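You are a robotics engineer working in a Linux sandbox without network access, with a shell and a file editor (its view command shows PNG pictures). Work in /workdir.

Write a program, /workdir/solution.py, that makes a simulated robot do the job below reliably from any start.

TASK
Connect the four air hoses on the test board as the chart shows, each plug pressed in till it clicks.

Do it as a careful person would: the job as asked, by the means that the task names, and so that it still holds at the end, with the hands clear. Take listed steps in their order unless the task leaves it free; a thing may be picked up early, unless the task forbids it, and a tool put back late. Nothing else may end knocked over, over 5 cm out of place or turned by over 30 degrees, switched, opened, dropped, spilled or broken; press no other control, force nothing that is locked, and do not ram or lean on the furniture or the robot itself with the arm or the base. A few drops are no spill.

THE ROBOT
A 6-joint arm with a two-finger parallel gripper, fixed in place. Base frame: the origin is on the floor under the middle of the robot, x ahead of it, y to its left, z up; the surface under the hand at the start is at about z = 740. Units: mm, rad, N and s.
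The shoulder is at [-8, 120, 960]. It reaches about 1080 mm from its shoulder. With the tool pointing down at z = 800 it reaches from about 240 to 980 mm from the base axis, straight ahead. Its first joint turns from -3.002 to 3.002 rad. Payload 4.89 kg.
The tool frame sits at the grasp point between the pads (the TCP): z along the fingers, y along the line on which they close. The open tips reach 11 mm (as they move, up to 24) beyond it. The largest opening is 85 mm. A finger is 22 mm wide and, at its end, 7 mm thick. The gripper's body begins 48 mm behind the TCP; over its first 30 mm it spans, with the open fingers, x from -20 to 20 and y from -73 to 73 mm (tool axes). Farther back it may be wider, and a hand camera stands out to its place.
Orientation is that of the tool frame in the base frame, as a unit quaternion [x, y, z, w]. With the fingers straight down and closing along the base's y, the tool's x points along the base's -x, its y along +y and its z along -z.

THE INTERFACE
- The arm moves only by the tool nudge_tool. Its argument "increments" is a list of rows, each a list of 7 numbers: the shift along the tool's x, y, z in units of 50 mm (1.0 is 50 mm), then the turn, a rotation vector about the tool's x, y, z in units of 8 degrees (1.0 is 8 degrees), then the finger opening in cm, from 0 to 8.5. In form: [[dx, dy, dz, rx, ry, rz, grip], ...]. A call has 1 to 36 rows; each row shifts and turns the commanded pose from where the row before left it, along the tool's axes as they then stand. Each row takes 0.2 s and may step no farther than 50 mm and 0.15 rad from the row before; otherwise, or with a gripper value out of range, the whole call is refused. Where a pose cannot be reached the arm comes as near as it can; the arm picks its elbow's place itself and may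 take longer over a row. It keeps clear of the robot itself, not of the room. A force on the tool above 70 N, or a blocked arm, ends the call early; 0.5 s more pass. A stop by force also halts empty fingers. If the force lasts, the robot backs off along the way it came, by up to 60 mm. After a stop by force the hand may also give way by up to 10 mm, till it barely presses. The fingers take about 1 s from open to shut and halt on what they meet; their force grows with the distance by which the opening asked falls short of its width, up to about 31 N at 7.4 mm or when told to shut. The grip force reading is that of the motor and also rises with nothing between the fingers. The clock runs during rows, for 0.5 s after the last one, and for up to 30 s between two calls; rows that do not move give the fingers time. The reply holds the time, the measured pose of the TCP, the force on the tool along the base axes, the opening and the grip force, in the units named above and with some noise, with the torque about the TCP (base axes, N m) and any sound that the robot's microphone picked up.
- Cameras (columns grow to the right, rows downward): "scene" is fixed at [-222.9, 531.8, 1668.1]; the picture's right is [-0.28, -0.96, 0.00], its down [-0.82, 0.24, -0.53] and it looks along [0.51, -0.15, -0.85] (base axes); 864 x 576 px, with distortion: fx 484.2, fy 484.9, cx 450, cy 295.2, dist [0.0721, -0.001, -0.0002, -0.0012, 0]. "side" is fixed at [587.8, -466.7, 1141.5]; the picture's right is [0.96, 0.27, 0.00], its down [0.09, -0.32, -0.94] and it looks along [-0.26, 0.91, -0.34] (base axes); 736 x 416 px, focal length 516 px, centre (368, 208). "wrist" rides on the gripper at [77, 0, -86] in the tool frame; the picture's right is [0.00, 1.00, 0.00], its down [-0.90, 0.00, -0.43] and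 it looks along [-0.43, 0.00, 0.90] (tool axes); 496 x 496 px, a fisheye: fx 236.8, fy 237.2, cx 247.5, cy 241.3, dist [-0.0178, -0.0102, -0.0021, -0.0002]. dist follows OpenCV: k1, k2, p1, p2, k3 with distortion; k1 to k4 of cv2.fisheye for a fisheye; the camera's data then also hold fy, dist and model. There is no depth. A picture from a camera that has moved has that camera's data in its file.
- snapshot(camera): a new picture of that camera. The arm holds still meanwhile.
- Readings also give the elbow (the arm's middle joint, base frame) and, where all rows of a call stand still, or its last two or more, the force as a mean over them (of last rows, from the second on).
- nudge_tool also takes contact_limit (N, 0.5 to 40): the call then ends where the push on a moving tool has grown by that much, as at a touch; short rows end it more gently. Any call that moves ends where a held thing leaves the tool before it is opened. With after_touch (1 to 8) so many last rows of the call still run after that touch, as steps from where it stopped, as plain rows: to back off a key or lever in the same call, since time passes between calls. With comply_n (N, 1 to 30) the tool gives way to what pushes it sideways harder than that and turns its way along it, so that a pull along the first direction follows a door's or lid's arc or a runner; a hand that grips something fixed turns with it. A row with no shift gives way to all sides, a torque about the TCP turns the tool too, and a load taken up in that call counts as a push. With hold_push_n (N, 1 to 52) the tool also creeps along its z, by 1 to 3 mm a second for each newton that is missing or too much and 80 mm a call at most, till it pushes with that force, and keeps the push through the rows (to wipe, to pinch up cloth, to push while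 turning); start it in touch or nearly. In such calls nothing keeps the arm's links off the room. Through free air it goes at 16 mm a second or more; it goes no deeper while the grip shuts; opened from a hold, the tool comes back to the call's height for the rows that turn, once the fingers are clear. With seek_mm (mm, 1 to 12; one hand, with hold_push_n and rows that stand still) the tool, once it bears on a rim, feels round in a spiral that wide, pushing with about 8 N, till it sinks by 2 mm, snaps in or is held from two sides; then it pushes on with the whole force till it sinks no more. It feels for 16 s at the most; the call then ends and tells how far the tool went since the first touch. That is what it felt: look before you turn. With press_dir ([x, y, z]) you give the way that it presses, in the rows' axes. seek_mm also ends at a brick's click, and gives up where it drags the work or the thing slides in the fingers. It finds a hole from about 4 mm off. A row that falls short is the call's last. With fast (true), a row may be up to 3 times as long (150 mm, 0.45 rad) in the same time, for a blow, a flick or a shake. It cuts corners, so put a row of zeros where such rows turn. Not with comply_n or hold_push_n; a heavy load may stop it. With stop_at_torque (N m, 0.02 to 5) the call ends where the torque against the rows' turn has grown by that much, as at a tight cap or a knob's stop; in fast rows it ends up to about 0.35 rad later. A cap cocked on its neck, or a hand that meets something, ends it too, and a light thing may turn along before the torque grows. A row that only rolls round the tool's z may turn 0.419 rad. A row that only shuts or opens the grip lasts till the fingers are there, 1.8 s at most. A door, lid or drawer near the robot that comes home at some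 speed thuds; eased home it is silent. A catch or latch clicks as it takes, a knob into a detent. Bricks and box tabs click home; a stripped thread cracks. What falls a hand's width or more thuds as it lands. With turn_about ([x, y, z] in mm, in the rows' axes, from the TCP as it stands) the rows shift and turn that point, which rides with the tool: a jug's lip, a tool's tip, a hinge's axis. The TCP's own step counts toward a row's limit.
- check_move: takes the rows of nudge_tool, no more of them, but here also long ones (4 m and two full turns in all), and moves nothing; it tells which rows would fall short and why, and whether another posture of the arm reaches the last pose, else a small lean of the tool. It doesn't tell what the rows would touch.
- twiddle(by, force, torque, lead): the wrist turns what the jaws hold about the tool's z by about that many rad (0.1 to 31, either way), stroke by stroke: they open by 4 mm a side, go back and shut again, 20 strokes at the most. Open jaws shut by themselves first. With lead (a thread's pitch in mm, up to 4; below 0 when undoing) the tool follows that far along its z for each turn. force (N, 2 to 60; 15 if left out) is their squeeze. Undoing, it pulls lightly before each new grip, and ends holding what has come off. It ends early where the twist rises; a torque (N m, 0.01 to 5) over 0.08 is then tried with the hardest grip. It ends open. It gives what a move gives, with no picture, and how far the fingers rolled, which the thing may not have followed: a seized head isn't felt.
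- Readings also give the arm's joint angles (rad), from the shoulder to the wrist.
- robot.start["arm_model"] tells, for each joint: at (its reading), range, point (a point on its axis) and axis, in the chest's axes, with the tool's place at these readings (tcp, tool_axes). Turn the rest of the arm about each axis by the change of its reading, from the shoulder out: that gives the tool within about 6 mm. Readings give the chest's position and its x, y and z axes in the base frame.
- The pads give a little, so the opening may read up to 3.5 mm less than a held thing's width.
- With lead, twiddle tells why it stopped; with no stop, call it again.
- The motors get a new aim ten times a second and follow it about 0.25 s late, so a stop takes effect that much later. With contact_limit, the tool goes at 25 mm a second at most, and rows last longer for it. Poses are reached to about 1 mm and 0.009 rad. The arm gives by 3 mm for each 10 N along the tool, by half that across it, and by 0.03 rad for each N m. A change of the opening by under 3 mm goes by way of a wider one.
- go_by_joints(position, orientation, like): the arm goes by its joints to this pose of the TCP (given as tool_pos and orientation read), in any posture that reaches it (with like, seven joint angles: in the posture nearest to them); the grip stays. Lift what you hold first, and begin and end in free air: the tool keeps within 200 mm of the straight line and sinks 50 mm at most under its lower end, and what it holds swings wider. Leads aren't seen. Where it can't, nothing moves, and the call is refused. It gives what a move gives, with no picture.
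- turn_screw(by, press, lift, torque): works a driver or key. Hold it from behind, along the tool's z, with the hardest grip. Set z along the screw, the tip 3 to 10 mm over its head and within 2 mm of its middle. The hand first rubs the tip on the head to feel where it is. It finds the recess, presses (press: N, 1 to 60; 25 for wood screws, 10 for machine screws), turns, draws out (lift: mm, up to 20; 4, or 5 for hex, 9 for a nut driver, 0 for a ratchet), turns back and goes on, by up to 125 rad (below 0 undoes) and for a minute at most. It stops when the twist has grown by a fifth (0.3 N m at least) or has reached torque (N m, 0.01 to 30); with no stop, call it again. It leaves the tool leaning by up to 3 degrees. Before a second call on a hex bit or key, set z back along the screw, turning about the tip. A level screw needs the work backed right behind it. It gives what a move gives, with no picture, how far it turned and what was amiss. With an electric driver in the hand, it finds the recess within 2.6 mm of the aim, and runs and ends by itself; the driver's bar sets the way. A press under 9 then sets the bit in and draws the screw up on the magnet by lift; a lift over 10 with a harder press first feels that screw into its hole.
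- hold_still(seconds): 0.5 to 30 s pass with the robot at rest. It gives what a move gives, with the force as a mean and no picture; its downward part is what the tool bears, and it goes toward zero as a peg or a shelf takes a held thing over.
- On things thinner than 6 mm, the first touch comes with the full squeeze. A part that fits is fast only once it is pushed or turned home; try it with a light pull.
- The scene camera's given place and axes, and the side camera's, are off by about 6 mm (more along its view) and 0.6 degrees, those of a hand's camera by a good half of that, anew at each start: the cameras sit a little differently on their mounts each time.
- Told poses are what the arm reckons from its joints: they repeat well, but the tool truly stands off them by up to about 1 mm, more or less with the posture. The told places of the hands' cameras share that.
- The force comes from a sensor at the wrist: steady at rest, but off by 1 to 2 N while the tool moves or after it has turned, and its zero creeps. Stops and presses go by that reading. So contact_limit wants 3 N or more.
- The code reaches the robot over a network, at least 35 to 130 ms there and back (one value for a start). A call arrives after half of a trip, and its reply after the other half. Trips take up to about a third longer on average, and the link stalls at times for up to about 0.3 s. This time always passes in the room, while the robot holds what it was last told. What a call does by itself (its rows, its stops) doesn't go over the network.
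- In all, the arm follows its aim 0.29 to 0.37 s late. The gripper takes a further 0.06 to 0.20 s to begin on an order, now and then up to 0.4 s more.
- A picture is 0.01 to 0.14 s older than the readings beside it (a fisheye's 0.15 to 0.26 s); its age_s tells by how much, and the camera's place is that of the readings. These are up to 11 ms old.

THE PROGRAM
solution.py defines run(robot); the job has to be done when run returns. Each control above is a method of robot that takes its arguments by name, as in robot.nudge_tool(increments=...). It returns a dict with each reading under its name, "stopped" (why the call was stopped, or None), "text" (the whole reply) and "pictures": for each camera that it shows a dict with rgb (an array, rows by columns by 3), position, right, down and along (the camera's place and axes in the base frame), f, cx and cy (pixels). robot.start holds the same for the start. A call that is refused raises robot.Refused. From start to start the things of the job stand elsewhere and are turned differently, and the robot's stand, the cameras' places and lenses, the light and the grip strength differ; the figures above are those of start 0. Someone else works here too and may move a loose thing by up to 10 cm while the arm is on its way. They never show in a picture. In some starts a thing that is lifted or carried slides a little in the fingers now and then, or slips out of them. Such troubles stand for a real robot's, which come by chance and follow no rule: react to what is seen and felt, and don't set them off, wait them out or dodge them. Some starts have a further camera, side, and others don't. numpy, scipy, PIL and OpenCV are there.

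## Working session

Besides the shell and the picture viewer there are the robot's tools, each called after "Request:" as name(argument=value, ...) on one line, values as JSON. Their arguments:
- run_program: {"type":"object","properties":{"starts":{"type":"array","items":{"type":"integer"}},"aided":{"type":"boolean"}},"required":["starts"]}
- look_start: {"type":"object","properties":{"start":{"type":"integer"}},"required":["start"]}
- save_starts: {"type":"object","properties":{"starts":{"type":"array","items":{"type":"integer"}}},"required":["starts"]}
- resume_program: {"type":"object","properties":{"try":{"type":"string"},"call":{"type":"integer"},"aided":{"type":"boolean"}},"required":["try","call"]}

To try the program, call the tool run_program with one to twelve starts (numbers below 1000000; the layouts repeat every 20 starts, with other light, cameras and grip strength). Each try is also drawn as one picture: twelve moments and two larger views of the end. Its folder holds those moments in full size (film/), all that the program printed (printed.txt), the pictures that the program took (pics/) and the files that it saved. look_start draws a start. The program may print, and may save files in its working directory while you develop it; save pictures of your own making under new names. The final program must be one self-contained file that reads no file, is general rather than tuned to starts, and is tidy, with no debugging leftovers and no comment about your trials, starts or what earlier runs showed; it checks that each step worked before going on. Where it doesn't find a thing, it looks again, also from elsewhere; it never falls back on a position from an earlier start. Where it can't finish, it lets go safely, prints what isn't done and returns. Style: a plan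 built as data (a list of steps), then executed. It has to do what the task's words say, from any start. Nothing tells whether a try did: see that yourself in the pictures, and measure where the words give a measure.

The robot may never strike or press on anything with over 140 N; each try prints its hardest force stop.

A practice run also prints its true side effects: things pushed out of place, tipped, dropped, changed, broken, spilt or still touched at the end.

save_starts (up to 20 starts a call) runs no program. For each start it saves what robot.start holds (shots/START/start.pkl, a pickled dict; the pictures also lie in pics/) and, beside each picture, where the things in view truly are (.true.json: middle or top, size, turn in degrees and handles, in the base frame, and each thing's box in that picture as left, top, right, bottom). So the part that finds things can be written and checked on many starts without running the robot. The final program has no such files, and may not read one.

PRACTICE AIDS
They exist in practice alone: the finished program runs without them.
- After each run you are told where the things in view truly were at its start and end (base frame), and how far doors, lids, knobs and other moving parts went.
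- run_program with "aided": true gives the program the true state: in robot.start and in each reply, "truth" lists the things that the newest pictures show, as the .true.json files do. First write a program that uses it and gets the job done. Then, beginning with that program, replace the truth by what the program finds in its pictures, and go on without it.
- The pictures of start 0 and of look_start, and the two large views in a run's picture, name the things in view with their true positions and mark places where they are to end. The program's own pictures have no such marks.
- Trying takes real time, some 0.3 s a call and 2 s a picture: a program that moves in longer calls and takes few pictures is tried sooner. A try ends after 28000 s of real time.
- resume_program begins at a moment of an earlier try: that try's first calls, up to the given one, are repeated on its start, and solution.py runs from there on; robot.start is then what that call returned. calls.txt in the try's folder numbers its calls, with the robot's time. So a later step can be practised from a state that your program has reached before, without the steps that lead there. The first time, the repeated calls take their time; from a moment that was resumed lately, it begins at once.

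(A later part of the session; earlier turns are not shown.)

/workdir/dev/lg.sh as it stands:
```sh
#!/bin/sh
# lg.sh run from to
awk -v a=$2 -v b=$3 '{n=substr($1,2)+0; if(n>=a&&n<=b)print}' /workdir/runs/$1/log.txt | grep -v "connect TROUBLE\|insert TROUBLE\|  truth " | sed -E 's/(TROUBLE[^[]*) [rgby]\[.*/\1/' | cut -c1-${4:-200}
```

Request:
run_program(starts=[9,10,11,13,14,15,16,17,18,19,0,3], aided=true)

```text
start 9: the program ran to its end; ended at 2455 s after 1255 calls; force stops 0; side effects: none; picture: runs/018_start9/film.png
truly, at the start (base frame, mm): blue air hose middle [719.0, 198.0, 743.0]; blue plug middle [596.0, 196.0, 747.0], turned -75.0 degrees; blue plug middle [612.0, 138.0, 747.0], turned -75.0 degrees; yellow air hose middle [195.0, 566.0, 748.0]; yellow plug middle [130.0, 472.0, 747.0], turned -33.0 degrees; yellow plug middle [180.0, 439.0, 747.0], turned -33.0 degrees; red air hose middle [243.0, 702.0, 743.0]; red plug middle [123.0, 689.0, 747.0], turned -74.0 degrees; red plug middle [140.0, 631.0, 747.0], turned -74.0 degrees; green air hose middle [610.0, 246.0, 743.0]; green plug middle [496.0, 215.0, 747.0], turned -68.0 degrees; green plug middle [518.0, 160.0, 747.0], turned -68.0 degrees
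truly, at the end (base frame, mm): blue air hose middle [348.0, 533.0, 810.0]; blue plug middle [373.0, 578.0, 803.0], turned 137.0 degrees; blue plug middle [262.0, 488.0, 803.0], turned 43.0 degrees; yellow air hose middle [241.0, 552.0, 815.0]; yellow plug middle [304.0, 446.0, 804.0], turned 8.0 degrees; yellow plug middle [305.0, 645.0, 803.0], turned 75.0 degrees; red air hose middle [475.0, 448.0, 803.0]; red plug middle [347.0, 403.0, 803.0], turned -100.0 degrees; red plug middle [546.0, 404.0, 804.0], turned 1.0 degrees; green air hose middle [404.0, 403.0, 857.0]; green plug middle [478.0, 471.0, 804.0], turned -148.0 degrees; green plug middle [389.0, 361.0, 803.0], turned -34.0 degrees; hose chart middle [554.0, 669.0, 873.0], turned -50.0 degrees
connect['red', 2]: the red plug did not click into CLAMP SHUT
connect['red', 2]: the red plug has moved
connect['red', 2]: the red plug did not click into CLAMP SHUT
connect['red', 2]: the fingers did not close on the red plug alone
connect['red', 2]: the red plug did not click into C
connect['red', 2]: the red plug has moved
connect['red', 2]: the fingers met something beside the red plug
connect['red', 2]: the fingers cannot get at the red plug
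connect['red', 2]: the fingers cannot get at the red plug
All four hoses are connected.

start 10: the program ran to its end; ended at 996 s after 468 calls; force stops 0; side effects: none; picture: runs/018_start10/film.png
truly, at the start (base frame, mm): blue air hose middle [749.0, -47.0, 743.0]; blue plug middle [626.0, -53.0, 747.0], turned -73.0 degrees; blue plug middle [643.0, -110.0, 747.0], turned -73.0 degrees; yellow air hose middle [240.0, 465.0, 743.0]; yellow plug middle [126.0, 434.0, 747.0], turned -68.0 degrees; yellow plug middle [148.0, 378.0, 747.0], turned -68.0 degrees; red air hose middle [186.0, 594.0, 743.0]; red plug middle [63.0, 584.0, 747.0], turned -71.0 degrees; red plug middle [83.0, 527.0, 747.0], turned -71.0 degrees; green air hose middle [695.0, 46.0, 743.0]; green plug middle [572.0, 62.0, 747.0], turned -83.0 degrees; green plug middle [579.0, 2.0, 747.0], turned -83.0 degrees; hose chart middle [724.0, 436.0, 873.0], turned -60.0 degrees
truly, at the end (base frame, mm): blue air hose middle [355.0, 437.0, 829.0]; blue plug middle [332.0, 346.0, 804.0], turned -160.0 degrees; blue plug middle [444.0, 436.0, 803.0], turned 30.0 degrees; yellow air hose middle [327.0, 419.0, 809.0]; yellow plug middle [375.0, 304.0, 803.0], turned -41.0 degrees; yellow plug middle [376.0, 503.0, 804.0], turned 91.0 degrees; red air hose middle [523.0, 251.0, 810.0]; red plug middle [617.0, 263.0, 803.0], turned 111.0 degrees; red plug middle [417.0, 262.0, 803.0], turned 40.0 degrees; green air hose middle [555.0, 253.0, 811.0]; green plug middle [460.0, 219.0, 803.0], turned -122.0 degrees; green plug middle [549.0, 330.0, 803.0], turned -149.0 degrees; hose chart middle [724.0, 436.0, 873.0], turned -60.0 degrees
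All four hoses are connected.

start 11: the program ran to its end; ended at 1114 s after 521 calls; force stops 0; side effects: none; picture: runs/018_start11/film.png
truly, at the start (base frame, mm): blue air hose middle [853.0, 134.0, 743.0]; blue plug middle [746.0, 72.0, 747.0], turned -46.0 degrees; blue plug middle [788.0, 29.0, 747.0], turned -46.0 degrees; yellow air hose middle [360.0, 582.0, 744.0]; yellow plug middle [248.0, 542.0, 747.0], turned -64.0 degrees; yellow plug middle [274.0, 488.0, 747.0], turned -64.0 degrees; red air hose middle [261.0, 605.0, 743.0]; red plug middle [139.0, 617.0, 747.0], turned -82.0 degrees; red plug middle [147.0, 558.0, 747.0], turned -82.0 degrees; green air hose middle [789.0, 265.0, 743.0]; green plug middle [671.0, 228.0, 747.0], turned -58.0 degrees; green plug middle [702.0, 177.0, 747.0], turned -58.0 degrees
truly, at the end (base frame, mm): blue air hose middle [481.0, 473.0, 820.0]; blue plug middle [549.0, 542.0, 803.0], turned 68.0 degrees; blue plug middle [438.0, 452.0, 803.0], turned 4.0 degrees; yellow air hose middle [541.0, 517.0, 837.0]; yellow plug middle [482.0, 609.0, 804.0], turned 180.0 degrees; yellow plug middle [481.0, 410.0, 803.0], turned -3.0 degrees; red air hose middle [623.0, 424.0, 840.0]; red plug middle [722.0, 369.0, 803.0], turned -9.0 degrees; red plug middle [523.0, 368.0, 803.0], turned 39.0 degrees; green air hose middle [665.0, 353.0, 820.0]; green plug middle [655.0, 436.0, 804.0], turned -139.0 degrees; green plug middle [566.0, 325.0, 803.0], turned 19.0 degrees; hose chart middle [738.0, 701.0, 873.0], turned -47.0 degrees
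All four hoses are connected.

start 13: the program ran to its end; ended at 1018 s after 472 calls; force stops 0; side effects: none; picture: runs/018_start13/film.png
truly, at the start (base frame, mm): blue air hose middle [695.0, 127.0, 744.0]; blue plug middle [607.0, 43.0, 747.0], turned -36.0 degrees; blue plug middle [656.0, 8.0, 747.0], turned -30.0 degrees; yellow air hose middle [182.0, 552.0, 743.0]; yellow plug middle [67.0, 508.0, 747.0], turned -55.0 degrees; yellow plug middle [101.0, 458.0, 747.0], turned -55.0 degrees; red air hose middle [54.0, 610.0, 743.0]; red plug middle [-69.0, 617.0, 747.0], turned -79.0 degrees; red plug middle [-58.0, 558.0, 747.0], turned -79.0 degrees; green air hose middle [678.0, 210.0, 744.0]; green plug middle [556.0, 190.0, 747.0], turned -67.0 degrees; green plug middle [581.0, 134.0, 747.0], turned -64.0 degrees; hose chart middle [608.0, 609.0, 873.0], turned -42.0 degrees
truly, at the end (base frame, mm): blue air hose middle [344.0, 423.0, 815.0]; blue plug middle [373.0, 507.0, 803.0], turned 29.0 degrees; blue plug middle [261.0, 417.0, 804.0], turned -77.0 degrees; yellow air hose middle [247.0, 490.0, 821.0]; yellow plug middle [304.0, 375.0, 804.0], turned -28.0 degrees; yellow plug middle [306.0, 574.0, 804.0], turned 81.0 degrees; red air hose middle [450.0, 313.0, 809.0]; red plug middle [546.0, 334.0, 803.0], turned 91.0 degrees; red plug middle [346.0, 332.0, 804.0], turned 42.0 degrees; green air hose middle [473.0, 317.0, 808.0]; green plug middle [479.0, 401.0, 804.0], turned -148.0 degrees; green plug middle [389.0, 290.0, 803.0], turned 80.0 degrees; hose chart middle [608.0, 609.0, 873.0], turned -42.0 degrees
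All four hoses are connected.

start 14: the program ran to its end; ended at 1727 s after 845 calls; force stops 0; side effects: none; picture: runs/018_start14/film.png
truly, at the start (base frame, mm): blue air hose middle [753.0, 75.0, 743.0]; blue plug middle [638.0, 30.0, 747.0], turned -54.0 degrees; blue plug middle [673.0, -19.0, 747.0], turned -54.0 degrees; yellow air hose middle [171.0, 594.0, 744.0]; yellow plug middle [110.0, 487.0, 747.0], turned -15.0 degrees; yellow plug middle [168.0, 470.0, 747.0], turned -17.0 degrees; red air hose middle [176.0, 593.0, 745.0]; red plug middle [51.0, 607.0, 747.0], turned -82.0 degrees; red plug middle [64.0, 547.0, 747.0], turned -84.0 degrees; green air hose middle [545.0, 111.0, 743.0]; green plug middle [421.0, 110.0, 747.0], turned -76.0 degrees; green plug middle [436.0, 52.0, 747.0], turned -76.0 degrees; hose chart middle [631.0, 499.0, 873.0], turned -43.0 degrees
truly, at the end (base frame, mm): blue air hose middle [336.0, 408.0, 821.0]; blue plug middle [408.0, 471.0, 804.0], turned 31.0 degrees; blue plug middle [297.0, 382.0, 803.0], turned -29.0 degrees; yellow air hose middle [336.0, 439.0, 813.0]; yellow plug middle [341.0, 539.0, 803.0], turned 60.0 degrees; yellow plug middle [339.0, 339.0, 803.0], turned 37.0 degrees; red air hose middle [497.0, 240.0, 833.0]; red plug middle [381.0, 297.0, 803.0], turned 120.0 degrees; red plug middle [581.0, 299.0, 803.0], turned 40.0 degrees; green air hose middle [518.0, 289.0, 812.0]; green plug middle [424.0, 255.0, 803.0], turned -111.0 degrees; green plug middle [514.0, 365.0, 804.0], turned -170.0 degrees; hose chart middle [631.0, 499.0, 873.0], turned -43.0 degrees
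connect['yellow', 2]: the yellow plug did not click into B
connect['red', 2]: the fingers cannot get at the red plug
connect['red', 2]: the fingers cannot get at the red plug
All four hoses are connected.

start 15: the program ran to its end; ended at 1303 s after 664 calls; force stops 0; side effects: none; picture: runs/018_start15/film.png
truly, at the start (base frame, mm): blue air hose middle [644.0, 117.0, 743.0]; blue plug middle [531.0, 69.0, 747.0], turned -53.0 degrees; blue plug middle [567.0, 21.0, 747.0], turned -53.0 degrees; yellow air hose middle [189.0, 585.0, 743.0]; yellow plug middle [75.0, 536.0, 747.0], turned -52.0 degrees; yellow plug middle [112.0, 488.0, 747.0], turned -52.0 degrees; red air hose middle [143.0, 759.0, 743.0]; red plug middle [58.0, 669.0, 747.0], turned -29.0 degrees; red plug middle [110.0, 640.0, 747.0], turned -29.0 degrees; green air hose middle [524.0, 233.0, 743.0]; green plug middle [428.0, 148.0, 747.0], turned -8.0 degrees; green plug middle [488.0, 140.0, 747.0], turned -8.0 degrees
truly, at the end (base frame, mm): blue air hose middle [377.0, 473.0, 813.0]; blue plug middle [408.0, 542.0, 803.0], turned 2.0 degrees; blue plug middle [297.0, 452.0, 803.0], turned -69.0 degrees; yellow air hose middle [284.0, 526.0, 823.0]; yellow plug middle [339.0, 410.0, 803.0], turned -50.0 degrees; yellow plug middle [341.0, 609.0, 803.0], turned 81.0 degrees; red air hose middle [484.0, 424.0, 841.0]; red plug middle [582.0, 369.0, 803.0], turned 17.0 degrees; red plug middle [382.0, 368.0, 803.0], turned 36.0 degrees; green air hose middle [506.0, 333.0, 831.0]; green plug middle [514.0, 436.0, 803.0], turned -163.0 degrees; green plug middle [424.0, 325.0, 803.0], turned -1.0 degrees; hose chart middle [674.0, 527.0, 873.0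], turned -55.0 degrees
connect['green', 2]: the green plug did not click into D
All four hoses are connected.

start 16: the program ran to its end; ended at 1208 s after 573 calls; force stops 0; side effects: none; picture: runs/018_start16/film.png
truly, at the start (base frame, mm): blue air hose middle [643.0, 115.0, 743.0]; blue plug middle [550.0, 33.0, 747.0], turned -34.0 degrees; blue plug middle [600.0, -1.0, 747.0], turned -34.0 degrees; yellow air hose middle [83.0, 539.0, 745.0]; yellow plug middle [-16.0, 466.0, 747.0], turned -44.0 degrees; yellow plug middle [22.0, 435.0, 747.0], turned -43.0 degrees; red air hose middle [58.0, 583.0, 743.0]; red plug middle [-63.0, 597.0, 747.0], turned -83.0 degrees; red plug middle [-57.0, 539.0, 747.0], turned -79.0 degrees; green air hose middle [358.0, 174.0, 743.0]; green plug middle [237.0, 170.0, 747.0], turned -33.0 degrees; green plug middle [287.0, 138.0, 747.0], turned -33.0 degrees; hose chart middle [457.0, 623.0, 873.0], turned -55.0 degrees
truly, at the end (base frame, mm): blue air hose middle [218.0, 470.0, 807.0]; blue plug middle [302.0, 507.0, 803.0], turned 30.0 degrees; blue plug middle [191.0, 417.0, 803.0], turned -19.0 degrees; yellow air hose middle [185.0, 481.0, 808.0]; yellow plug middle [233.0, 375.0, 803.0], turned -61.0 degrees; yellow plug middle [235.0, 574.0, 804.0], turned 119.0 degrees; red air hose middle [382.0, 279.0, 828.0]; red plug middle [276.0, 333.0, 803.0], turned 171.0 degrees; red plug middle [475.0, 334.0, 803.0], turned -158.0 degrees; green air hose middle [382.0, 304.0, 818.0]; green plug middle [408.0, 401.0, 803.0], turned -170.0 degrees; green plug middle [318.0, 289.0, 804.0], turned 30.0 degrees; hose chart middle [457.0, 623.0, 873.0], turned -55.0 degrees
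connect['yellow', 2]: the fingers cannot get at the yellow plug
withdraw[]: the camera cannot get there
withdraw[]: the camera cannot get there
withdraw[]: the camera cannot get there
withdraw[]: the camera cannot get there
withdraw[]: the camera cannot get there
withdraw[]: the camera cannot get there
withdraw[]: the camera cannot get there
withdraw[]: the camera cannot get there
All four hoses are connected.

start 17: the program ran to its end; ended at 1062 s after 509 calls; force stops 0; side effects: none; picture: runs/018_start17/film.png
truly, at the start (base frame, mm): blue air hose middle [735.0, 215.0, 746.0]; blue plug middle [677.0, 106.0, 747.0], turned -21.0 degrees; blue plug middle [733.0, 92.0, 747.0], turned -11.0 degrees; yellow air hose middle [311.0, 496.0, 759.0]; yellow plug middle [200.0, 486.0, 747.0], turned -81.0 degrees; yellow plug middle [209.0, 427.0, 747.0], turned -81.0 degrees; red air hose middle [251.0, 664.0, 743.0]; red plug middle [130.0, 643.0, 747.0], turned -66.0 degrees; red plug middle [154.0, 588.0, 747.0], turned -66.0 degrees; green air hose middle [684.0, 191.0, 744.0]; green plug middle [562.0, 174.0, 747.0], turned -68.0 degrees; green plug middle [583.0, 118.0, 747.0], turned -68.0 degrees
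truly, at the end (base frame, mm): blue air hose middle [396.0, 546.0, 814.0]; blue plug middle [479.0, 542.0, 804.0], turned -112.0 degrees; blue plug middle [368.0, 453.0, 803.0], turned 61.0 degrees; yellow air hose middle [371.0, 530.0, 802.0]; yellow plug middle [410.0, 410.0, 803.0], turned -69.0 degrees; yellow plug middle [412.0, 609.0, 804.0], turned 80.0 degrees; red air hose middle [551.0, 422.0, 846.0]; red plug middle [652.0, 369.0, 804.0], turned 11.0 degrees; red plug middle [453.0, 367.0, 803.0], turned 41.0 degrees; green air hose middle [520.0, 369.0, 823.0]; green plug middle [495.0, 325.0, 803.0], turned -82.0 degrees; green plug middle [585.0, 436.0, 804.0], turned -149.0 degrees
connect['green', 1]: the green plug has slipped out of the fingers
All four hoses are connected.

start 18: the program ran to its end; ended at 1044 s after 489 calls; force stops 0; side effects: none; picture: runs/018_start18/film.png
truly, at the start (base frame, mm): blue air hose middle [772.0, 75.0, 743.0]; blue plug middle [651.0, 52.0, 747.0], turned -65.0 degrees; blue plug middle [676.0, -3.0, 747.0], turned -65.0 degrees; yellow air hose middle [272.0, 582.0, 743.0]; yellow plug middle [153.0, 550.0, 747.0], turned -61.0 degrees; yellow plug middle [182.0, 497.0, 747.0], turned -61.0 degrees; red air hose middle [163.0, 636.0, 743.0]; red plug middle [40.0, 626.0, 747.0], turned -71.0 degrees; red plug middle [60.0, 569.0, 747.0], turned -71.0 degrees; green air hose middle [561.0, 181.0, 743.0]; green plug middle [439.0, 188.0, 747.0], turned -47.0 degrees; green plug middle [479.0, 144.0, 747.0], turned -47.0 degrees; seal plate middle [808.0, -136.0, 756.0], turned -45.0 degrees; valve body middle [902.0, -31.0, 752.0], turned -48.0 degrees; seal plate middle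 [852.0, -180.0, 756.0], turned -45.0 degrees; seal rest middle [852.0, -180.0, 747.0], turned -45.0 degrees
truly, at the end (base frame, mm): blue air hose middle [402.0, 421.0, 823.0]; blue plug middle [444.0, 507.0, 803.0], turned 30.0 degrees; blue plug middle [332.0, 417.0, 803.0], turned -78.0 degrees; yellow air hose middle [321.0, 493.0, 824.0]; yellow plug middle [375.0, 375.0, 803.0], turned -49.0 degrees; yellow plug middle [376.0, 574.0, 803.0], turned 69.0 degrees; red air hose middle [519.0, 340.0, 812.0]; red plug middle [617.0, 334.0, 804.0], turned 94.0 degrees; red plug middle [417.0, 332.0, 804.0], turned 40.0 degrees; green air hose middle [486.0, 379.0, 802.0]; green plug middle [459.0, 290.0, 803.0], turned 0.0 degrees; green plug middle [549.0, 401.0, 804.0], turned -150.0 degrees; hose chart middle [708.0, 569.0, 873.0], turned -43.0 degrees
All four hoses are connected.

start 19: the program ran to its end; ended at 1083 s after 517 calls; force stops 0; side effects: none; picture: runs/018_start19/film.png
truly, at the start (base frame, mm): blue air hose middle [774.0, 174.0, 743.0]; blue plug middle [700.0, 76.0, 747.0], turned -23.0 degrees; blue plug middle [756.0, 53.0, 747.0], turned -23.0 degrees; yellow air hose middle [273.0, 734.0, 743.0]; yellow plug middle [210.0, 628.0, 747.0], turned -17.0 degrees; yellow plug middle [268.0, 611.0, 747.0], turned -17.0 degrees; red air hose middle [179.0, 620.0, 743.0]; red plug middle [78.0, 549.0, 747.0], turned -41.0 degrees; red plug middle [123.0, 510.0, 747.0], turned -41.0 degrees; green air hose middle [614.0, 234.0, 743.0]; green plug middle [522.0, 147.0, 747.0], turned -23.0 degrees; green plug middle [577.0, 123.0, 747.0], turned -23.0 degrees
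truly, at the end (base frame, mm): blue air hose middle [398.0, 509.0, 808.0]; blue plug middle [479.0, 542.0, 803.0], turned 33.0 degrees; blue plug middle [367.0, 452.0, 803.0], turned 1.0 degrees; yellow air hose middle [376.0, 513.0, 810.0]; yellow plug middle [410.0, 410.0, 804.0], turned 3.0 degrees; yellow plug middle [412.0, 610.0, 803.0], turned -94.0 degrees; red air hose middle [543.0, 409.0, 820.0]; red plug middle [453.0, 367.0, 803.0], turned 41.0 degrees; red plug middle [652.0, 369.0, 803.0], turned -129.0 degrees; green air hose middle [597.0, 361.0, 829.0]; green plug middle [495.0, 325.0, 803.0], turned -140.0 degrees; green plug middle [585.0, 436.0, 803.0], turned -161.0 degrees; hose chart middle [648.0, 674.0, 873.0], turned -51.0 degrees
connect['green', 2]: the green plug had to be laid down for a better grasp
All four hoses are connected.

start 0: the program ran to its end; ended at 1375 s after 665 calls; force stops 0; side effects: none; picture: runs/018_start0/film.png
truly, at the start (base frame, mm): blue air hose middle [681.0, 184.0, 743.0]; blue plug middle [571.0, 129.0, 747.0], turned -49.0 degrees; blue plug middle [610.0, 83.0, 747.0], turned -49.0 degrees; yellow air hose middle [109.0, 581.0, 743.0]; yellow plug middle [22.0, 494.0, 747.0], turned -31.0 degrees; yellow plug middle [73.0, 463.0, 747.0], turned -31.0 degrees; red air hose middle [3.0, 692.0, 743.0]; red plug middle [-59.0, 585.0, 747.0], turned -16.0 degrees; red plug middle [-1.0, 569.0, 747.0], turned -16.0 degrees; green air hose middle [527.0, 168.0, 743.0]; green plug middle [422.0, 104.0, 747.0], turned -45.0 degrees; green plug middle [464.0, 62.0, 747.0], turned -45.0 degrees; hose chart middle [541.0, 622.0, 873.0], turned -53.0 degrees
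truly, at the end (base frame, mm): blue air hose middle [294.0, 473.0, 810.0]; blue plug middle [373.0, 507.0, 804.0], turned 22.0 degrees; blue plug middle [261.0, 417.0, 803.0], turned -7.0 degrees; yellow air hose middle [245.0, 489.0, 824.0]; yellow plug middle [304.0, 375.0, 804.0], turned -12.0 degrees; yellow plug middle [306.0, 574.0, 804.0], turned 79.0 degrees; red air hose middle [457.0, 281.0, 829.0]; red plug middle [347.0, 332.0, 804.0], turned -180.0 degrees; red plug middle [546.0, 334.0, 803.0], turned -149.0 degrees; green air hose middle [481.0, 330.0, 812.0]; green plug middle [389.0, 290.0, 804.0], turned -100.0 degrees; green plug middle [479.0, 401.0, 803.0], turned -171.0 degrees; hose chart middle [541.0, 622.0, 873.0], turned -53.0 degrees
connect['yellow', 1]: the yellow plug has slipped out of the fingers
connect['green', 1]: the green plug has slipped out of the fingers
connect['green', 1]: the green plug has slipped out of the fingers
connect['green', 2]: the green plug has slipped out of the fingers
connect['green', 2]: the green plug had to be laid down for a better grasp
All four hoses are connected.

start 3: the program ran to its end; ended at 1001 s after 477 calls; force stops 0; side effects: none; picture: runs/018_start3/film.png
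truly, at the start (base frame, mm): blue air hose middle [807.0, 107.0, 743.0]; blue plug middle [683.0, 115.0, 747.0], turned -79.0 degrees; blue plug middle [694.0, 56.0, 747.0], turned -79.0 degrees; yellow air hose middle [212.0, 563.0, 743.0]; yellow plug middle [101.0, 509.0, 747.0], turned -50.0 degrees; yellow plug middle [139.0, 463.0, 747.0], turned -50.0 degrees; red air hose middle [164.0, 779.0, 743.0]; red plug middle [65.0, 706.0, 747.0], turned -40.0 degrees; red plug middle [111.0, 667.0, 747.0], turned -40.0 degrees; green air hose middle [525.0, 168.0, 743.0]; green plug middle [413.0, 182.0, 747.0], turned -26.0 degrees; green plug middle [466.0, 156.0, 747.0], turned -26.0 degrees; hose chart middle [719.0, 516.0, 873.0], turned -53.0 degrees
truly, at the end (base frame, mm): blue air hose middle [358.0, 520.0, 841.0]; blue plug middle [332.0, 417.0, 803.0], turned -139.0 degrees; blue plug middle [443.0, 507.0, 803.0], turned 21.0 degrees; yellow air hose middle [324.0, 494.0, 819.0]; yellow plug middle [375.0, 375.0, 803.0], turned -49.0 degrees; yellow plug middle [376.0, 574.0, 803.0], turned 81.0 degrees; red air hose middle [518.0, 315.0, 812.0]; red plug middle [417.0, 332.0, 803.0], turned -129.0 degrees; red plug middle [617.0, 334.0, 803.0], turned -150.0 degrees; green air hose middle [530.0, 306.0, 806.0]; green plug middle [549.0, 401.0, 803.0], turned -168.0 degrees; green plug middle [459.0, 289.0, 804.0], turned -3.0 degrees; hose chart middle [719.0, 516.0, 873.0], turned -53.0 degrees
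All four hoses are connected.
```

```bash
cd /workdir && cp -r src dev/src_018 && cat > dev/sum.py <<'EOF'
import sys,glob,re
for d in sum((sorted(glob.glob(f'/workdir/runs/{a}*'),key=lambda s:int(s.split('start')[1])) for a in sys.argv[1:]),[]):
    try: L=open(d+'/log.txt').read().split('\n')
    except Exception: continue
    out=[]; lasttr=None; lastn=0; rims=0
    for l in L:
        m=re.match(r'\[(\d+) t(\d+)\] +(.*)',l)
        if not m: continue
        n,t,s=m.groups()
        if rims and not s.startswith('press') and not s.startswith('! press'): out.append('rim*%d'%rims); rims=0
        if s.startswith('plug_in ') and 'TROUBLE' not in s:
            w=s.split(); out.append('| '+w[1][0]+':'+w[-3]+('' if w[-1]=='None' else '~'))
        elif s.startswith('start_over ') and '->' not in s and 'TROUBLE' not in s: out.append('OVER@'+n)
        elif s.startswith('take ->'): o=float(s.split()[-1]); out.append('' if 15.5<o<16.5 else 'o%.1f'%o)
        elif s.startswith('held:'):
            a=float(s.split()[2]); out.append('' if abs(a)<2 else 'ax%.1f'%a)
        elif s.startswith('press ->') and float(s.split()[2])>8.7: rims+=1
        elif 'TROUBLE' in s:
            w=s.split('TROUBLE')[1].strip().replace('the ','')
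            if w!=lasttr or int(n)>lastn+3: out.append('<%s@%s %s>'%(s.split()[0],n,w))
            lasttr=w; lastn=int(n)
        elif s.startswith('!') and 'snap' not in s:
            out.append('{%s %s@%s}'%(s.split()[1],' '.join(re.findall(r'TUG|thud|pop|blocked|SEAT.*',s)) or s[2:60],n))
        elif s.startswith('check') or s.startswith('TEXT'): out.append(s[:5]+'@'+n)
        elif s.startswith('inspect -> {'): out.append('| '+' '.join(x.split(':')[0][-4:].strip()+':'+x.split(':')[1] for x in s[12:-2].split(', ') if not abs(float(x.split(':')[1].strip('} ')))<2.1))
    print(d.split('/')[-1],'t'+t,' '.join(x for x in out if x),'\n')
EOF
python3 dev/sum.py 018
```

```text
018_start0 t1369 | y:OUT {carry thud@40} <carry@40 yellow plug has slipped out of fingers> | y:OUT | y:B {carry carry stopped in row 4: the held thing left th  [304.6 -88@179} <carry@179 green plug has slipped out of fingers> | g:D {carry carry stopped in row 2: the held thing left th  [245.  -88@208} <carry@208 green plug has slipped out of fingers> | g:OPEN <look@267 camera cannot get there> {carry carry stopped in row 4: the held thing left th  [215.1 -56@290} <carry@290 green plug has slipped out of fingers> o15.3 {lower TUG@321} {lower TUG@322} <deliver@324 green plug had to be laid down for a better grasp> | g:D | r:SHUT~ rim*1 | r:C | b:IN~ rim*3 | b:A | OUT:3.0 B:4.0 SHUT:-3.0 

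018_start3 t995 | y:OUT | y:B | g:OPEN ax2.3 | g:D | r:SHUT~ | r:C | b:IN~ | b:A |  

018_start9 t2449 {lower TUG@35} | y:OUT~ ax2.1 | y:B | g:OPEN~ | g:D | r:C rim*1 | r:SHUT ax6.1 rim*7 <insert@450 red plug did not click into CLAMP SHUT> <confirm@488 red plug has moved> | r:SHUT rim*6 <insert@643 red plug did not click into CLAMP SHUT> <take@680 fingers did not close on red plug alone> OVER@683 {unplug pop@693} | r:C~ rim*7 <insert@819 red plug did not click into C> {go thud@838} | r:C ax2.6 rim*1 <take@935 red plug has moved> {go thud@940} {lower TUG@961} {lower TUG@962} <take@962 fingers met something beside red plug> <deliver@975 fingers cannot get at red plug> | b:A~ rim*1 | b:IN |  <deliver@1124 fingers cannot get at red plug> OVER@1127 {unplug pop@1136} | r:SHUT~ rim*1 o14.0 | r:C |  

018_start10 t991 | y:OUT | y:B | g:OPEN {lower TUG@199} o16.7 | g:D | r:C~ | r:SHUT | b:IN~ | b:A | OUT:3.0 

018_start11 t1108 | y:B~ o14.1 | y:OUT ax-2.9 rim*4 | g:OPEN | g:D | r:C~ | r:SHUT | b:IN~ | b:A | SHUT:-3.0 

018_start13 t1012 | y:OUT | y:B | g:OPEN~ | g:D | r:C~ | r:SHUT | b:IN~ | b:A | OUT:2.5 B:4.0 SHUT:-3.0 

018_start14 t1721 | y:OUT~ o14.4 | y:B ax10.2 rim*6 <insert@232 yellow plug did not click into B> | y:B <look@301 camera cannot get there> | g:OPEN <look@358 camera cannot get there> | g:D | r:SHUT~ <deliver@479 fingers cannot get at red plug> OVER@482 {unplug pop@492} | r:SHUT~ <deliver@532 fingers cannot get at red plug> OVER@535 {unplug pop@545} | r:SHUT~ | r:C | b:IN~ | b:A rim*5 | OUT:3.0 SHUT:-3.0 

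018_start15 t1297 | y:OUT rim*1 | y:B rim*1 | g:OPEN | g:D rim*7 <insert@343 green plug did not click into D> | g:D | r:C~ | r:SHUT | b:IN~ rim*1 | b:A | OUT:2.5 SHUT:-3.0 

018_start16 t1206 | y:OUT~ <deliver@86 fingers cannot get at yellow plug> OVER@89 {unplug pop@100} | y:OUT~ o16.7 | y:B <look@191 camera cannot get there> | g:OPEN <look@255 camera cannot get there> | g:D ax4.0 | r:SHUT~ | r:C | b:IN~ | b:A | OUT:2.5 <look@549 camera cannot get there> 

018_start17 t1057 | y:OUT ax2.1 | y:B | g:OPEN~ {carry thud@148} <carry@148 green plug has slipped out of fingers> | g:OPEN~ | g:D | r:C~ | r:SHUT | b:IN~ rim*1 | b:A | OUT:3.0 

018_start18 t1039 | y:OUT | y:B | g:OPEN~ o16.5 | g:D | r:C~ | r:SHUT | b:IN~ | b:A |  

018_start19 t1077 | y:B~ | y:OUT ax2.3 | g:OPEN o15.3 {lower TUG@205} <deliver@208 green plug had to be laid down for a better grasp> | g:D | r:C~ rim*1 | r:SHUT | b:IN~ rim*1 | b:A | OUT:2.5 
```

```bash
cd /workdir && dev/lg.sh 018_start9 290 985 210 | grep -v "feasible\|lower ->" | sed -E 's/ (1[4-9]\.[0-9]):[-0-9]+\/[0-9]+//g' | cut -c1-190
```

```text
[292 t632]      press -> 5.8  13.7:1/0 12.9:1/0 11.6:2/1 10.7:3/0 9.6:4/1 9.2:6/1 7.5:5/1 6.9:6/1 5.8:9/2 | off [ 0.2 -0.9] open 16.0
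[296 t639]     ! press  snap [46.6 -1.3 82.5] F [-0.4 -1.7 10.8] 16.0
[296 t639]      press -> 1.8  5.0:11/1 4.7:13/1 4.3:15/2 1.8:11/2 | off [-0.2 -0.5] open 16.0
[300 t644]  connect -> None r[31  1 65] y-11 t2 r[-239   22   10] y62 t75
[300 t644]  connect red 2
[303 t650]    search -> [Plug([-237.6   22.6    6.7] -118° p-8.3)] crossed 0 r[31  1 65] y-11 t2 r[-239   22   10] y62 t75
[310 t666]    examine -> [Plug([-238.2   22.8   10.7] -117° p-16.3), Around(0 plugs, 0 strands)] r[31  1 65] y-11 t2 r[-239   22   10] y62 t75
[312 t666]    take red Plug([-238.2   22.8   10.7] -117° p-16.3) Grasp(lean 45 open 34 cost 0.0 head -117)
[319 t680]     confirm -> Plug([-247.    16.8    8.1] -110° p-15.8) from Plug([-238.2   22.8   10.7] -117° p-16.3)
[324 t686]     confirm -> Plug([-247.    17.3    8.4] -110° p-14.8) from Plug([-247.    16.8    8.1] -110° p-15.8)
[327 t692]     carry -> None F [-0.1 -0.2 -1. ] open 16.4
[327 t692]    take -> None Held([-2.1  0.  24.7] lean 45.0 skew 0.0) open 16.4
[327 t692]    plug_in red CLAMP SHUT -154° None
[336 t730]     carry -> None F [ 0.5 -0.5  0.3] open 16.4
[337 t730]     held: axial 6.1 side 0.7 skew 3.8 expect [169.2 140.8  90.7] r[31  1 65] y-11 t1 r[173 143  92] y-157 t5
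[347 t744]      press -> 12.4  13.7:-0/0 12.5:-0/0 12.5:3/1 12.4:8/1 | off [ 0.2 -0.5] open 16.4
[364 t769]      press -> 6.1  13.6:1/0 12.4:2/1 10.3:2/2 9.9:3/1 9.2:5/1 8.4:7/1 6.5:7/1 6.1:9/0 | off [-0.5  0.2] open 16.4
[368 t775]      press -> 4.2  5.9:10/1 5.4:13/0 4.9:15/0 4.2:18/1 | off [-0.5  0.4] open 16.4
[381 t794]      press -> 11.9  13.9:0/0 12.4:1/0 12.3:3/1 12.3:6/1 11.9:11/2 | off [ 0.3 -0.3] open 16.4
[397 t817]      press -> 8.8  13.4:0/1 12.3:1/0 11.2:2/1 10.6:4/4 10.1:4/3 9.3:6/1 8.8:7/0 | off [ 1.2 -0.7] open 16.4
[410 t836]      press -> 12.3  13.0:1/0 12.7:3/0 12.5:6/0 12.3:8/1 | off [ 1.1 -0.4] open 16.4
[423 t854]      press -> 11.6  12.7:0/0 11.8:1/1 11.8:3/0 11.6:7/1 | off [0.4 0.3] open 16.4
[435 t871]      press -> 12.4  13.5:0/0 12.5:1/0 12.4:4/2 12.4:9/1 | off [0.1 0.2] open 16.0
[448 t890]      press -> 12.6  13.9:0/0 12.9:0/0 12.7:3/0 12.7:6/1 12.6:12/1 | off [ 0.2 -0.1] open 16.0
[465 t931]    carry -> None F [0.3 0.1 0. ] open 15.6
[468 t936]   lay_down -> None {red:[Plug([-280.  -60.    7.] -169° p0.0)], green:[], blue:[Plug([353.9  32.    8.3] -120° p-0.4), Plug([406.1   2.4   8.8] -119° p-0.6)], yellow:[]}
[469 t938]  connect red 2
[472 t943]    search -> [Plug([-258.4  -54.6    8.6] -124° p1.1)] crossed 0 r[31  1 65] y-11 t1 r[-261  -55    8] y55 t90
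[479 t958]    examine -> [Plug([-259.   -54.5    7. ] -124° p0.0), Around(0 plugs, 0 strands)] r[31  1 65] y-11 t1 r[-261  -55    8] y55 t90
[481 t958]    take red Plug([-259.   -54.5    7. ] -124° p0.0) Grasp(lean 50 open 34 cost 0.0 head -124)
[488 t972]     confirm TROUBLE the red plug has moved
[491 t975]  connect red 2
[494 t979]    search -> [Plug([-227.   -40.2    9.3] -115° p-1.1)] crossed 0 r[31  1 65] y-11 t1 r[-228  -41    8] y64 t90
[501 t995]    examine -> [Plug([-227.5  -39.7    7. ] -115° p0.0), Around(0 plugs, 0 strands)] r[31  1 65] y-11 t1 r[-228  -41    8] y64 t90
[503 t995]    take red Plug([-227.5  -39.7    7. ] -115° p0.0) Grasp(lean 50 open 34 cost 0.9 head -116)
[510 t1010]     confirm -> Plug([-227.3  -39.1    7. ] -115° p-0.7) from Plug([-227.5  -39.7    7. ] -115° p0.0)
[513 t1016]     carry -> None F [-0.2 -0.1 -0.8] open 16.0
[513 t1016]    take -> None Held([-4.8  0.  25. ] lean 50.0 skew 0.0) open 16.0
[513 t1016]    plug_in red CLAMP SHUT -154° None
[524 t1055]     carry -> None F [ 0.8 -0.1  0.1] open 15.6
[525 t1055]     held: axial -0.5 side 0.4 skew 0.3 expect [170.2 142.7  96.3] r[31  1 65] y-11 t0 r[173 144  97] y131 t1
[533 t1067]      press -> 12.2  13.2:0/0 12.3:3/0 12.2:6/1 12.2:9/1 | off [ 0.4 -0.2] open 15.6
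[550 t1092]      press -> 5.9  13.9:0/0 12.8:0/0 11.8:0/0 10.9:1/1 9.5:3/1 8.8:5/1 8.3:6/1 6.3:5/1 5.9:9/1 | off [-0.1  0.3] open 15.6
[555 t1100]      press -> 1.7  5.3:11/2 4.9:12/2 4.6:14/0 3.9:16/1 1.7:18/0 | off [0.  0.4] open 15.6
[568 t1119]      press -> 11.9  13.5:1/0 12.0:1/1 11.9:3/1 11.9:8/1 | off [ 0.4 -0. ] open 15.6
[586 t1145]      press -> 6.2  13.1:0/0 12.1:1/1 11.7:4/3 11.1:5/3 9.6:3/3 8.5:6/0 7.3:6/2 6.5:6/1 6.2:10/1 | off [1.6 0.3] open 15.2
[589 t1150]      press -> 4.7  5.7:13/1 5.5:13/1 4.7:18/1 | off [1.6 0.1] open 15.2
[601 t1167]      press -> 12.2  13.0:0/0 12.5:3/0 12.2:7/1 | off [ 0.3 -0.1] open 15.2
[615 t1187]      press -> 11.3  12.9:0/0 12.0:-0/0 11.4:4/1 11.3:5/1 11.3:9/1 | off [ 0.5 -0. ] open 15.2
[628 t1206]      press -> 12.2  12.9:0/0 12.3:3/0 12.2:6/1 12.2:9/2 | off [ 0.5 -0.1] open 15.2
[641 t1224]      press -> 12.3  13.3:1/0 12.4:3/0 12.3:7/1 12.3:9/1 | off [0.3 0.1] open 15.2
[653 t1251]    carry -> None F [ 0.2 -0.7  0.4] open 14.8
[656 t1256]   lay_down -> None {red:[Plug([300. -45.   7.] -9° p0.0)], green:[], blue:[Plug([353.9  32.    8.3] -120° p-0.4), Plug([406.1   2.4   8.8] -119° p-0.6)], yellow:[]}
[657 t1258]  connect red 2
[660 t1263]    search -> [Plug([230.7 -39.7   6.9] 35° p-16.3)] crossed 0 r[31  1 65] y-11 t1 r[234 -38  12] y44 t71
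[667 t1278]    examine -> [Plug([231.  -40.1  12.1] 36° p-19.8), Around(2 plugs, 8 strands)] r[31  1 65] y-11 t1 r[234 -38  12] y44 t71
[669 t1278]    take red Plug([231.  -40.1  12.1] 36° p-19.8) Grasp(lean 45 open 34 cost 0.0 head 37)
[677 t1298]     confirm -> Plug([231.2 -40.4  12.1] 36° p-20.2) from Plug([231.  -40.1  12.1] 36° p-19.8)
[680 t1304]    take TROUBLE the fingers did not close on the red plug alone
[683 t1306]  connect red 2
[683 t1306]   start_over red
[683 t1306]    unplug C
[693 t1324]     ! unplug  pop [ 48.5  -1.6 117.4] F [-0.1 -0.7 -1. ] 16.0
[693 t1324]    unplug -> 175° 
[693 t1324]    plug_in red C 65° -9°
[712 t1392]     carry -> None F [-0.3 -0.2 -0.1] open 15.6
[713 t1392]     held: axial 0.1 side -0.7 skew -1.6 expect [31.3 -0.6 96.6] r[31  0 97] y-129 t1 r[162 -77  16] y174 t56
[721 t1403]      press -> 14.4  | off [-0.1  1. ] open 15.6
[734 t1421]      press -> 12.0  13.2:0/0 12.7:2/0 12.1:6/0 12.0:8/1 | off [-0.8 -0.6] open 15.6
[746 t1438]      press -> 12.6  13.7:0/0 12.8:0/0 12.7:4/1 12.6:7/1 | off [0.1 0.1] open 15.6
[758 t1456]      press -> 12.3  13.4:0/0 12.6:1/0 12.5:5/2 12.3:8/1 | off [-0.4  0.2] open 15.6
[768 t1470]      press -> 12.2  12.7:1/1 12.4:3/1 12.2:6/1 12.2:9/1 | off [-0.2 -0.3] open 15.6
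[781 t1489]      press -> 12.3  13.3:0/0 12.5:2/1 12.4:5/0 12.3:8/0 | off [ 0.3 -0.1] open 15.6
[793 t1506]      press -> 12.6  13.8:-0/0 12.9:0/0 12.8:3/1 12.6:7/0 | off [ 0.  -0.1] open 15.2
[810 t1530]      press -> 6.1  13.8:0/1 12.8:0/0 11.9:0/0 11.2:1/2 10.3:3/4 9.0:4/1 7.6:4/1 6.6:6/1 6.1:7/1 | off [0.5 0.4] open 15.2
[817 t1541]      press -> 2.4  5.5:9/1 4.7:10/0 4.2:11/1 3.6:13/1 2.9:15/1 2.7:17/1 2.4:19/1 | off [-0.1  1.2] open 14.4
[832 t1575]    carry -> None F [ 0.6 -0.1  0.1] open 14.0
[835 t1581]   lay_down -> None {red:[Plug([325.4 -52.1   7. ] -9° p0.0), Plug([320. 135.   7.] 91° p0.0)], green:[], blue:[Plug([353.9  32.    8.3] -120° p-0.4), Plug([406.1   2.4   8.8] -11
[836 t1582]  connect red 2
[838 t1590]     ! go  thud [321.8  81.  291.7] F [-7.   3.5  2.4] 84.6
[839 t1590]    search -> [Plug([185.7  58.1  13.4] -87° p-7.2), Plug([300.   99.4   8.4] 54° p-2.8)] crossed 0 r[302 103   8] y-125 t90 r[188  56  19] y96 t90
[846 t1609]    examine -> [Plug([187.   57.8  17. ] -83° p0.0), Around(2 plugs, 50 strands)] r[302 103   8] y-125 t90 r[188  56  19] y96 t90
[848 t1609]    take red Plug([187.   57.8  17. ] -83° p0.0) Grasp(lean 40 open 34 cost 0.2 head -83)
[855 t1625]     confirm -> Plug([189.7  58.   17. ] -82° p-0.8) from Plug([187.   57.8  17. ] -83° p0.0)
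[860 t1630]     confirm -> Plug([189.6  58.1  16.9] -82° p-1.1) from Plug([189.7  58.   17. ] -82° p-0.8)
[863 t1637]     carry -> None F [-0.3  0.1 -0.6] open 16.4
[863 t1637]    take -> None Held([-1.2  0.  24. ] lean 40.0 skew 0.0) open 16.4
[863 t1637]    plug_in red C 65° None
[869 t1656]     carry -> None F [-0.6 -0.7  0.5] open 16.4
[870 t1656]     held: axial 2.6 side 0.4 skew 1.6 expect [30.   0.2 95.1] r[227  80  12] y159 t103 r[30 -1 96] y7 t7
[881 t1672]      press -> 12.5  13.2:-0/1 12.8:2/0 12.6:5/0 12.5:8/0 | off [ 0.1 -0.1] open 16.4
[898 t1697]      press -> 6.0  13.6:0/0 13.3:3/1 13.2:5/0 10.3:3/2 9.6:4/3 7.5:4/1 6.8:5/1 6.2:7/0 6.0:8/0 | off [0.6 0.6] open 16.4
[902 t1703]     ! press  snap [ 21.8 -17.7  82.3] F [ 0.2 -0.4 10.4] 16.4
[902 t1703]      press -> 1.0  5.2:10/0 4.7:12/3 2.1:11/1 1.0:10/1 | off [0.4 0.5] open 16.4
[908 t1713]    search -> [Plug([227.7  76.5  10. ] 122° p1.3)] crossed 0 r[226  81  12] y154 t103 r[30  0 64] y9 t1
[915 t1730]    examine -> [Plug([227.2  77.6  10.6] 120° p13.1), Around(1 plugs, 0 strands)] r[226  81  12] y154 t103 r[30  0 64] y9 t1
[917 t1730]    take red Plug([227.2  77.6  10.6] 120° p13.1) Grasp(lean 45 open 34 cost 0.0 head 120)
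[925 t1749]     confirm -> Plug([221.5  78.   11.3] 105° p12.4) from Plug([227.2  77.6  10.6] 120° p13.1)
[930 t1755]     confirm -> Plug([216.6  73.2  10.5] 90° p10.7) from Plug([221.5  78.   11.3] 105° p12.4)
[935 t1761]     confirm -> Plug([216.6  69.7  10. ] 65° p9.2) from Plug([216.6  73.2  10.5] 90° p10.7)
[935 t1761]    take TROUBLE the red plug has moved
[938 t1764]  connect red 2
[940 t1772]     ! go  thud [227.9 117.2 291. ] F [-1.8  2.1  0.2] 85.0
[941 t1772]    search -> [Plug([213.3  96.   10.1] 113° p-1.6)] crossed 0 r[212 100   9] y-67 t90 r[31  1 64] y9 t2
[948 t1789]    examine -> [Plug([212.7  96.2   8.8] 113° p-0.1), Around(0 plugs, 11 strands)] r[212 100   9] y-67 t90 r[31  1 64] y9 t2
[950 t1789]    take red Plug([212.7  96.2   8.8] 113° p-0.1) Grasp(lean 40 open 25 cost 7.3 head 121)
[955 t1807]     confirm -> Plug([211.7  93.7   8.8] 109° p-0.3) from Plug([212.7  96.2   8.8] 113° p-0.1)
[960 t1812]     confirm -> Plug([211.2  93.5   9. ] 110° p-0.7) from Plug([211.7  93.7   8.8] 109° p-0.3)
[961 t1814]     ! lower stopped in row 2: TUG as was asked; the   [218.2  80.4  35.9] F [-0.2 -0.2  1.7] 25.0
[962 t1815]     ! lower stopped in row 2: TUG as was asked; the   [218.2  80.4  35.9] F [0.4 0.4 0.9] 24.6
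[962 t1815]    take TROUBLE the fingers met something beside the red plug
[965 t1818]  connect red 2
[968 t1825]    search -> [Plug([211.6 109.3  10. ] 107° p-1.5)] crossed 0 r[211 114   9] y-74 t90 r[31  1 64] y9 t2
[975 t1842]    examine -> [Plug([211. 110.   7.] 106° p0.0), Around(1 plugs, 7 strands)] r[211 114   9] y-74 t90 r[31  1 64] y9 t2
[975 t1842]   deliver TROUBLE the fingers cannot get at the red plug
[978 t1848]  connect blue 1
[981 t1854]    search -> [Plug([355.1  33.1   8.9] -121° p-9.2), Plug([406.5   2.8   7.7] -119° p0.1)] crossed 0 b[353  31   8] y-120 t90 b[405   1   8] y-120 t90
```

```bash
cd /workdir && f(){ dev/lg.sh $1 $2 $3 230 | grep -v "feasible\|lower ->" | sed -E 's/ (1[5-9]\.[0-9]):[-0-9]+\/[0-9]+//g' | cut -c1-170; echo; }; f 018_start14 92 235; f 018_start15 228 345; f 018_start14 745 830;  f 018_start11 75 170
```

```text
[93 t211]     carry -> None F [-0.2 -0.1 -0.6] open 14.4
[93 t211]    take -> None Held([-6.6  0.  25.2] lean 55.0 skew 0.0) open 14.4
[93 t211]    plug_in yellow B 165° None
[103 t246]     carry -> None F [ 1.1 -0.1  0.2] open 14.4
[104 t246]     held: axial 10.2 side 0.2 skew -2.7 expect [-29.4  -1.5  87. ] y[-170  142   64] y14 t0 y[-25  -2  90] y71 t3
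[115 t262]      press -> 10.4  14.0:0/0 12.8:0/0 12.0:0/0 10.5:3/0 10.4:7/1 | off [-0.4 -0.7] open 14.4
[133 t287]      press -> 4.2  14.8:0/0 12.6:0/0 11.6:0/0 10.4:2/1 8.9:4/3 7.6:3/1 6.7:5/1 6.2:7/1 4.2:7/2 4.2:8/1 | off [-0.3  0.4] open 13.9
[137 t293]      press -> 2.4  3.7:13/2 3.3:16/1 3.0:17/1 2.4:20/2 | off [0.4 0.4] open 13.9
[152 t314]      press -> 9.7  14.1:0/0 13.0:0/0 12.0:-0/0 10.8:-0/0 9.8:4/1 9.7:7/1 9.7:10/2 | off [0.7 0. ] open 13.9
[169 t339]      press -> 6.4  14.2:0/0 13.4:0/0 11.4:0/0 10.4:0/0 9.4:0/0 8.3:2/3 7.4:5/0 7.0:6/1 6.4:9/2 | off [ 1. -1.] open 13.9
[173 t345]      press -> 4.1  5.4:9/1 4.3:12/2 4.2:15/1 4.1:18/1 | off [ 0.9 -0.8] open 13.9
[187 t364]      press -> 9.9  14.2:0/0 13.5:0/0 12.0:0/0 10.3:0/0 10.1:4/1 9.9:7/3 | off [ 0.6 -0.3] open 13.9
[202 t386]      press -> 9.0  14.4:0/0 13.3:0/0 11.3:0/0 10.3:0/0 9.5:1/1 9.4:6/2 9.0:9/2 | off [0.4 0. ] open 13.9
[216 t405]      press -> 10.2  13.9:0/0 12.8:0/0 11.7:0/0 10.3:2/0 10.2:4/1 10.2:10/1 | off [0.2 0.1] open 13.9
[230 t424]      press -> 10.2  13.2:0/0 11.0:0/1 10.4:1/1 10.3:3/1 10.2:10/2 | off [ 0.2 -0.6] open 13.9

[228 t441]     confirm -> Plug([245.6 -69.9   7. ] -36° p-1.0) from Plug([245.6 -70.    7. ] -36° p0.0)
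[231 t447]     carry -> None F [-0.4  0.2 -0.7] open 16.0
[231 t447]    take -> None Held([-2.9  0.  24.5] lean 50.0 skew 0.0) open 16.0
[231 t447]    plug_in green D 135° None
[237 t470]     carry -> None F [-0.   0.6 -0.4] open 14.0
[238 t470]     held: axial 0.9 side -0.6 skew 0.5 expect [89.7 -0.4 95.5] g[ 75 142  64] y152 t1 g[91 -3 97] y-74 t0
[247 t484]      press -> 12.6  14.3:0/0 12.8:1/0 12.8:3/0 12.7:6/1 12.6:12/1 | off [ 0.5 -0.3] open 14.0
[264 t508]      press -> 7.2  14.1:-1/1 12.9:0/0 11.8:1/2 10.8:2/3 10.2:4/1 9.9:5/2 8.2:4/1 7.3:7/0 7.2:9/1 | off [ 0.6 -0.4] open 14.0
[268 t514]      press -> 4.9  6.5:13/2 6.0:14/2 5.4:17/0 4.9:20/1 | off [ 0.5 -0.6] open 14.0
[279 t530]      press -> 13.1  14.2:0/0 13.3:1/0 13.2:6/3 13.1:9/2 | off [ 0.5 -0.2] open 14.0
[292 t548]      press -> 12.5  14.3:-0/0 13.5:-0/0 13.1:2/1 13.0:6/2 12.5:9/1 | off [ 0.7 -1.1] open 14.0
[305 t566]      press -> 12.9  14.4:0/0 13.3:1/0 13.2:4/2 13.1:6/1 12.9:10/1 | off [ 0.8 -0.2] open 14.0
[318 t585]      press -> 12.7  14.6:0/0 13.5:0/0 12.8:3/1 12.7:6/1 12.7:9/2 | off [0.6 0.2] open 14.0
[330 t601]      press -> 13.4  14.7:1/0 13.7:0/0 13.5:5/2 13.4:9/1 | off [ 0.6 -0.2] open 14.0
[341 t616]      press -> 13.5  14.8:0/1 13.6:3/1 13.5:7/0 | off [ 0.5 -0.4] open 14.0

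[752 t1596]      press -> 12.2  14.3:0/0 13.2:0/0 12.6:2/0 12.3:6/0 12.2:9/2 | off [-0.7  0.4] open 16.1
[764 t1612]      press -> 12.1  14.8:0/0 12.8:1/0 12.6:5/2 12.1:8/1 | off [0.3 0.3] open 16.1
[777 t1630]      press -> 12.2  14.5:0/0 12.6:1/0 12.6:3/1 12.3:7/0 12.2:10/0 | off [-0.1  0.2] open 16.1
[790 t1648]      press -> 12.0  13.9:0/0 13.0:-0/0 12.3:3/0 12.1:6/0 12.0:9/0 | off [-0.1 -0.4] open 16.1
[803 t1666]      press -> 12.5  14.1:0/0 13.0:0/0 12.6:3/0 12.5:6/1 12.5:8/1 | off [0.3 0. ] open 16.1
[821 t1692]      press -> 5.8  14.7:0/0 13.4:0/0 11.9:2/2 10.5:2/4 10.0:4/4 9.1:4/2 7.7:4/2 6.7:4/1 6.1:7/1 5.8:8/2 | off [-0.2 -1.9] open 16.1
[825 t1698]     ! press  snap [-103.4  -12.9   82.6] F [ 1.1 -2.1 10.8] 16.1
[825 t1698]      press -> 0.8  5.0:10/1 4.2:12/2 2.1:11/2 0.8:11/2 | off [-0.2 -1.8] open 16.1
[829 t1703]  connect -> None b[-75 142  65] y-14 t1 b[-90   0  64] y-74 t1

[75 t183]  connect -> None y[-355   -5   12] y172 t71 y[-30   0  64] y-47 t1
[75 t183]  connect yellow 2
[78 t188]    search -> [Plug([-353.4   -3.4   12.6] -172° p-25.3)] crossed 1 y[-355   -5   12] y172 t71 y[-30   0  64] y-47 t1
[84 t202]    examine -> [Plug([-352.6   -3.9   11.7] -173° p-18.5), Around(1 plugs, 230 strands)] y[-355   -5   12] y172 t71 y[-30   0  64] y-47 t1
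[86 t202]    take yellow Plug([-352.6   -3.9   11.7] -173° p-18.5) Grasp(lean 50 open 34 cost 0.0 head -174)
[91 t218]     confirm -> Plug([-352.1   -2.9   12.1] -173° p-19.5) from Plug([-352.6   -3.9   11.7] -173° p-18.5)
[94 t225]     carry -> None F [-0.2 -0.2 -1.1] open 14.1
[94 t225]    take -> None Held([-3.3  0.  24.4] lean 50.0 skew 0.0) open 14.1
[94 t225]    plug_in yellow PUSH OUT -14° None
[99 t250]     carry -> None F [ 0.2  0.6 -0.1] open 14.1
[100 t250]     held: axial -2.9 side -0.1 skew -0.7 expect [-170.9  141.3  101. ] y[-172  142  102] y136 t21 y[-30   0  64] y-47 t1
[109 t264]      press -> 11.7  14.8:-0/0 13.0:0/0 11.8:2/1 11.7:6/2 11.7:8/1 | off [0.1 0.3] open 14.1
[122 t283]      press -> 12.0  13.9:0/0 13.2:0/0 12.2:3/0 12.1:5/1 12.0:7/1 | off [ 0.3 -0.1] open 14.1
[136 t303]      press -> 11.3  14.2:0/0 13.2:0/0 11.6:-0/0 11.3:2/0 11.2:5/1 11.3:7/1 | off [-0.3  0.6] open 14.1
[146 t318]      press -> 12.1  14.2:0/0 13.2:0/0 12.3:2/0 12.2:6/2 12.1:8/1 | off [-0.   0.2] open 14.1
[163 t344]      press -> 6.3  14.0:0/0 13.1:0/0 11.3:1/1 10.6:2/2 9.5:3/1 8.7:4/1 7.1:5/2 6.6:4/1 6.3:7/1 | off [-0.5 -0.7] open 14.1
[169 t354]     ! press  snap [-189.2  146.4   75. ] F [ 0.3  1.3 12.2] 14.1
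[169 t354]      press -> 0.6  5.3:9/3 4.8:11/0 4.5:12/0 4.2:14/0 3.3:16/0 0.6:13/0 | off [-0.7 -0.4] open 14.1
```

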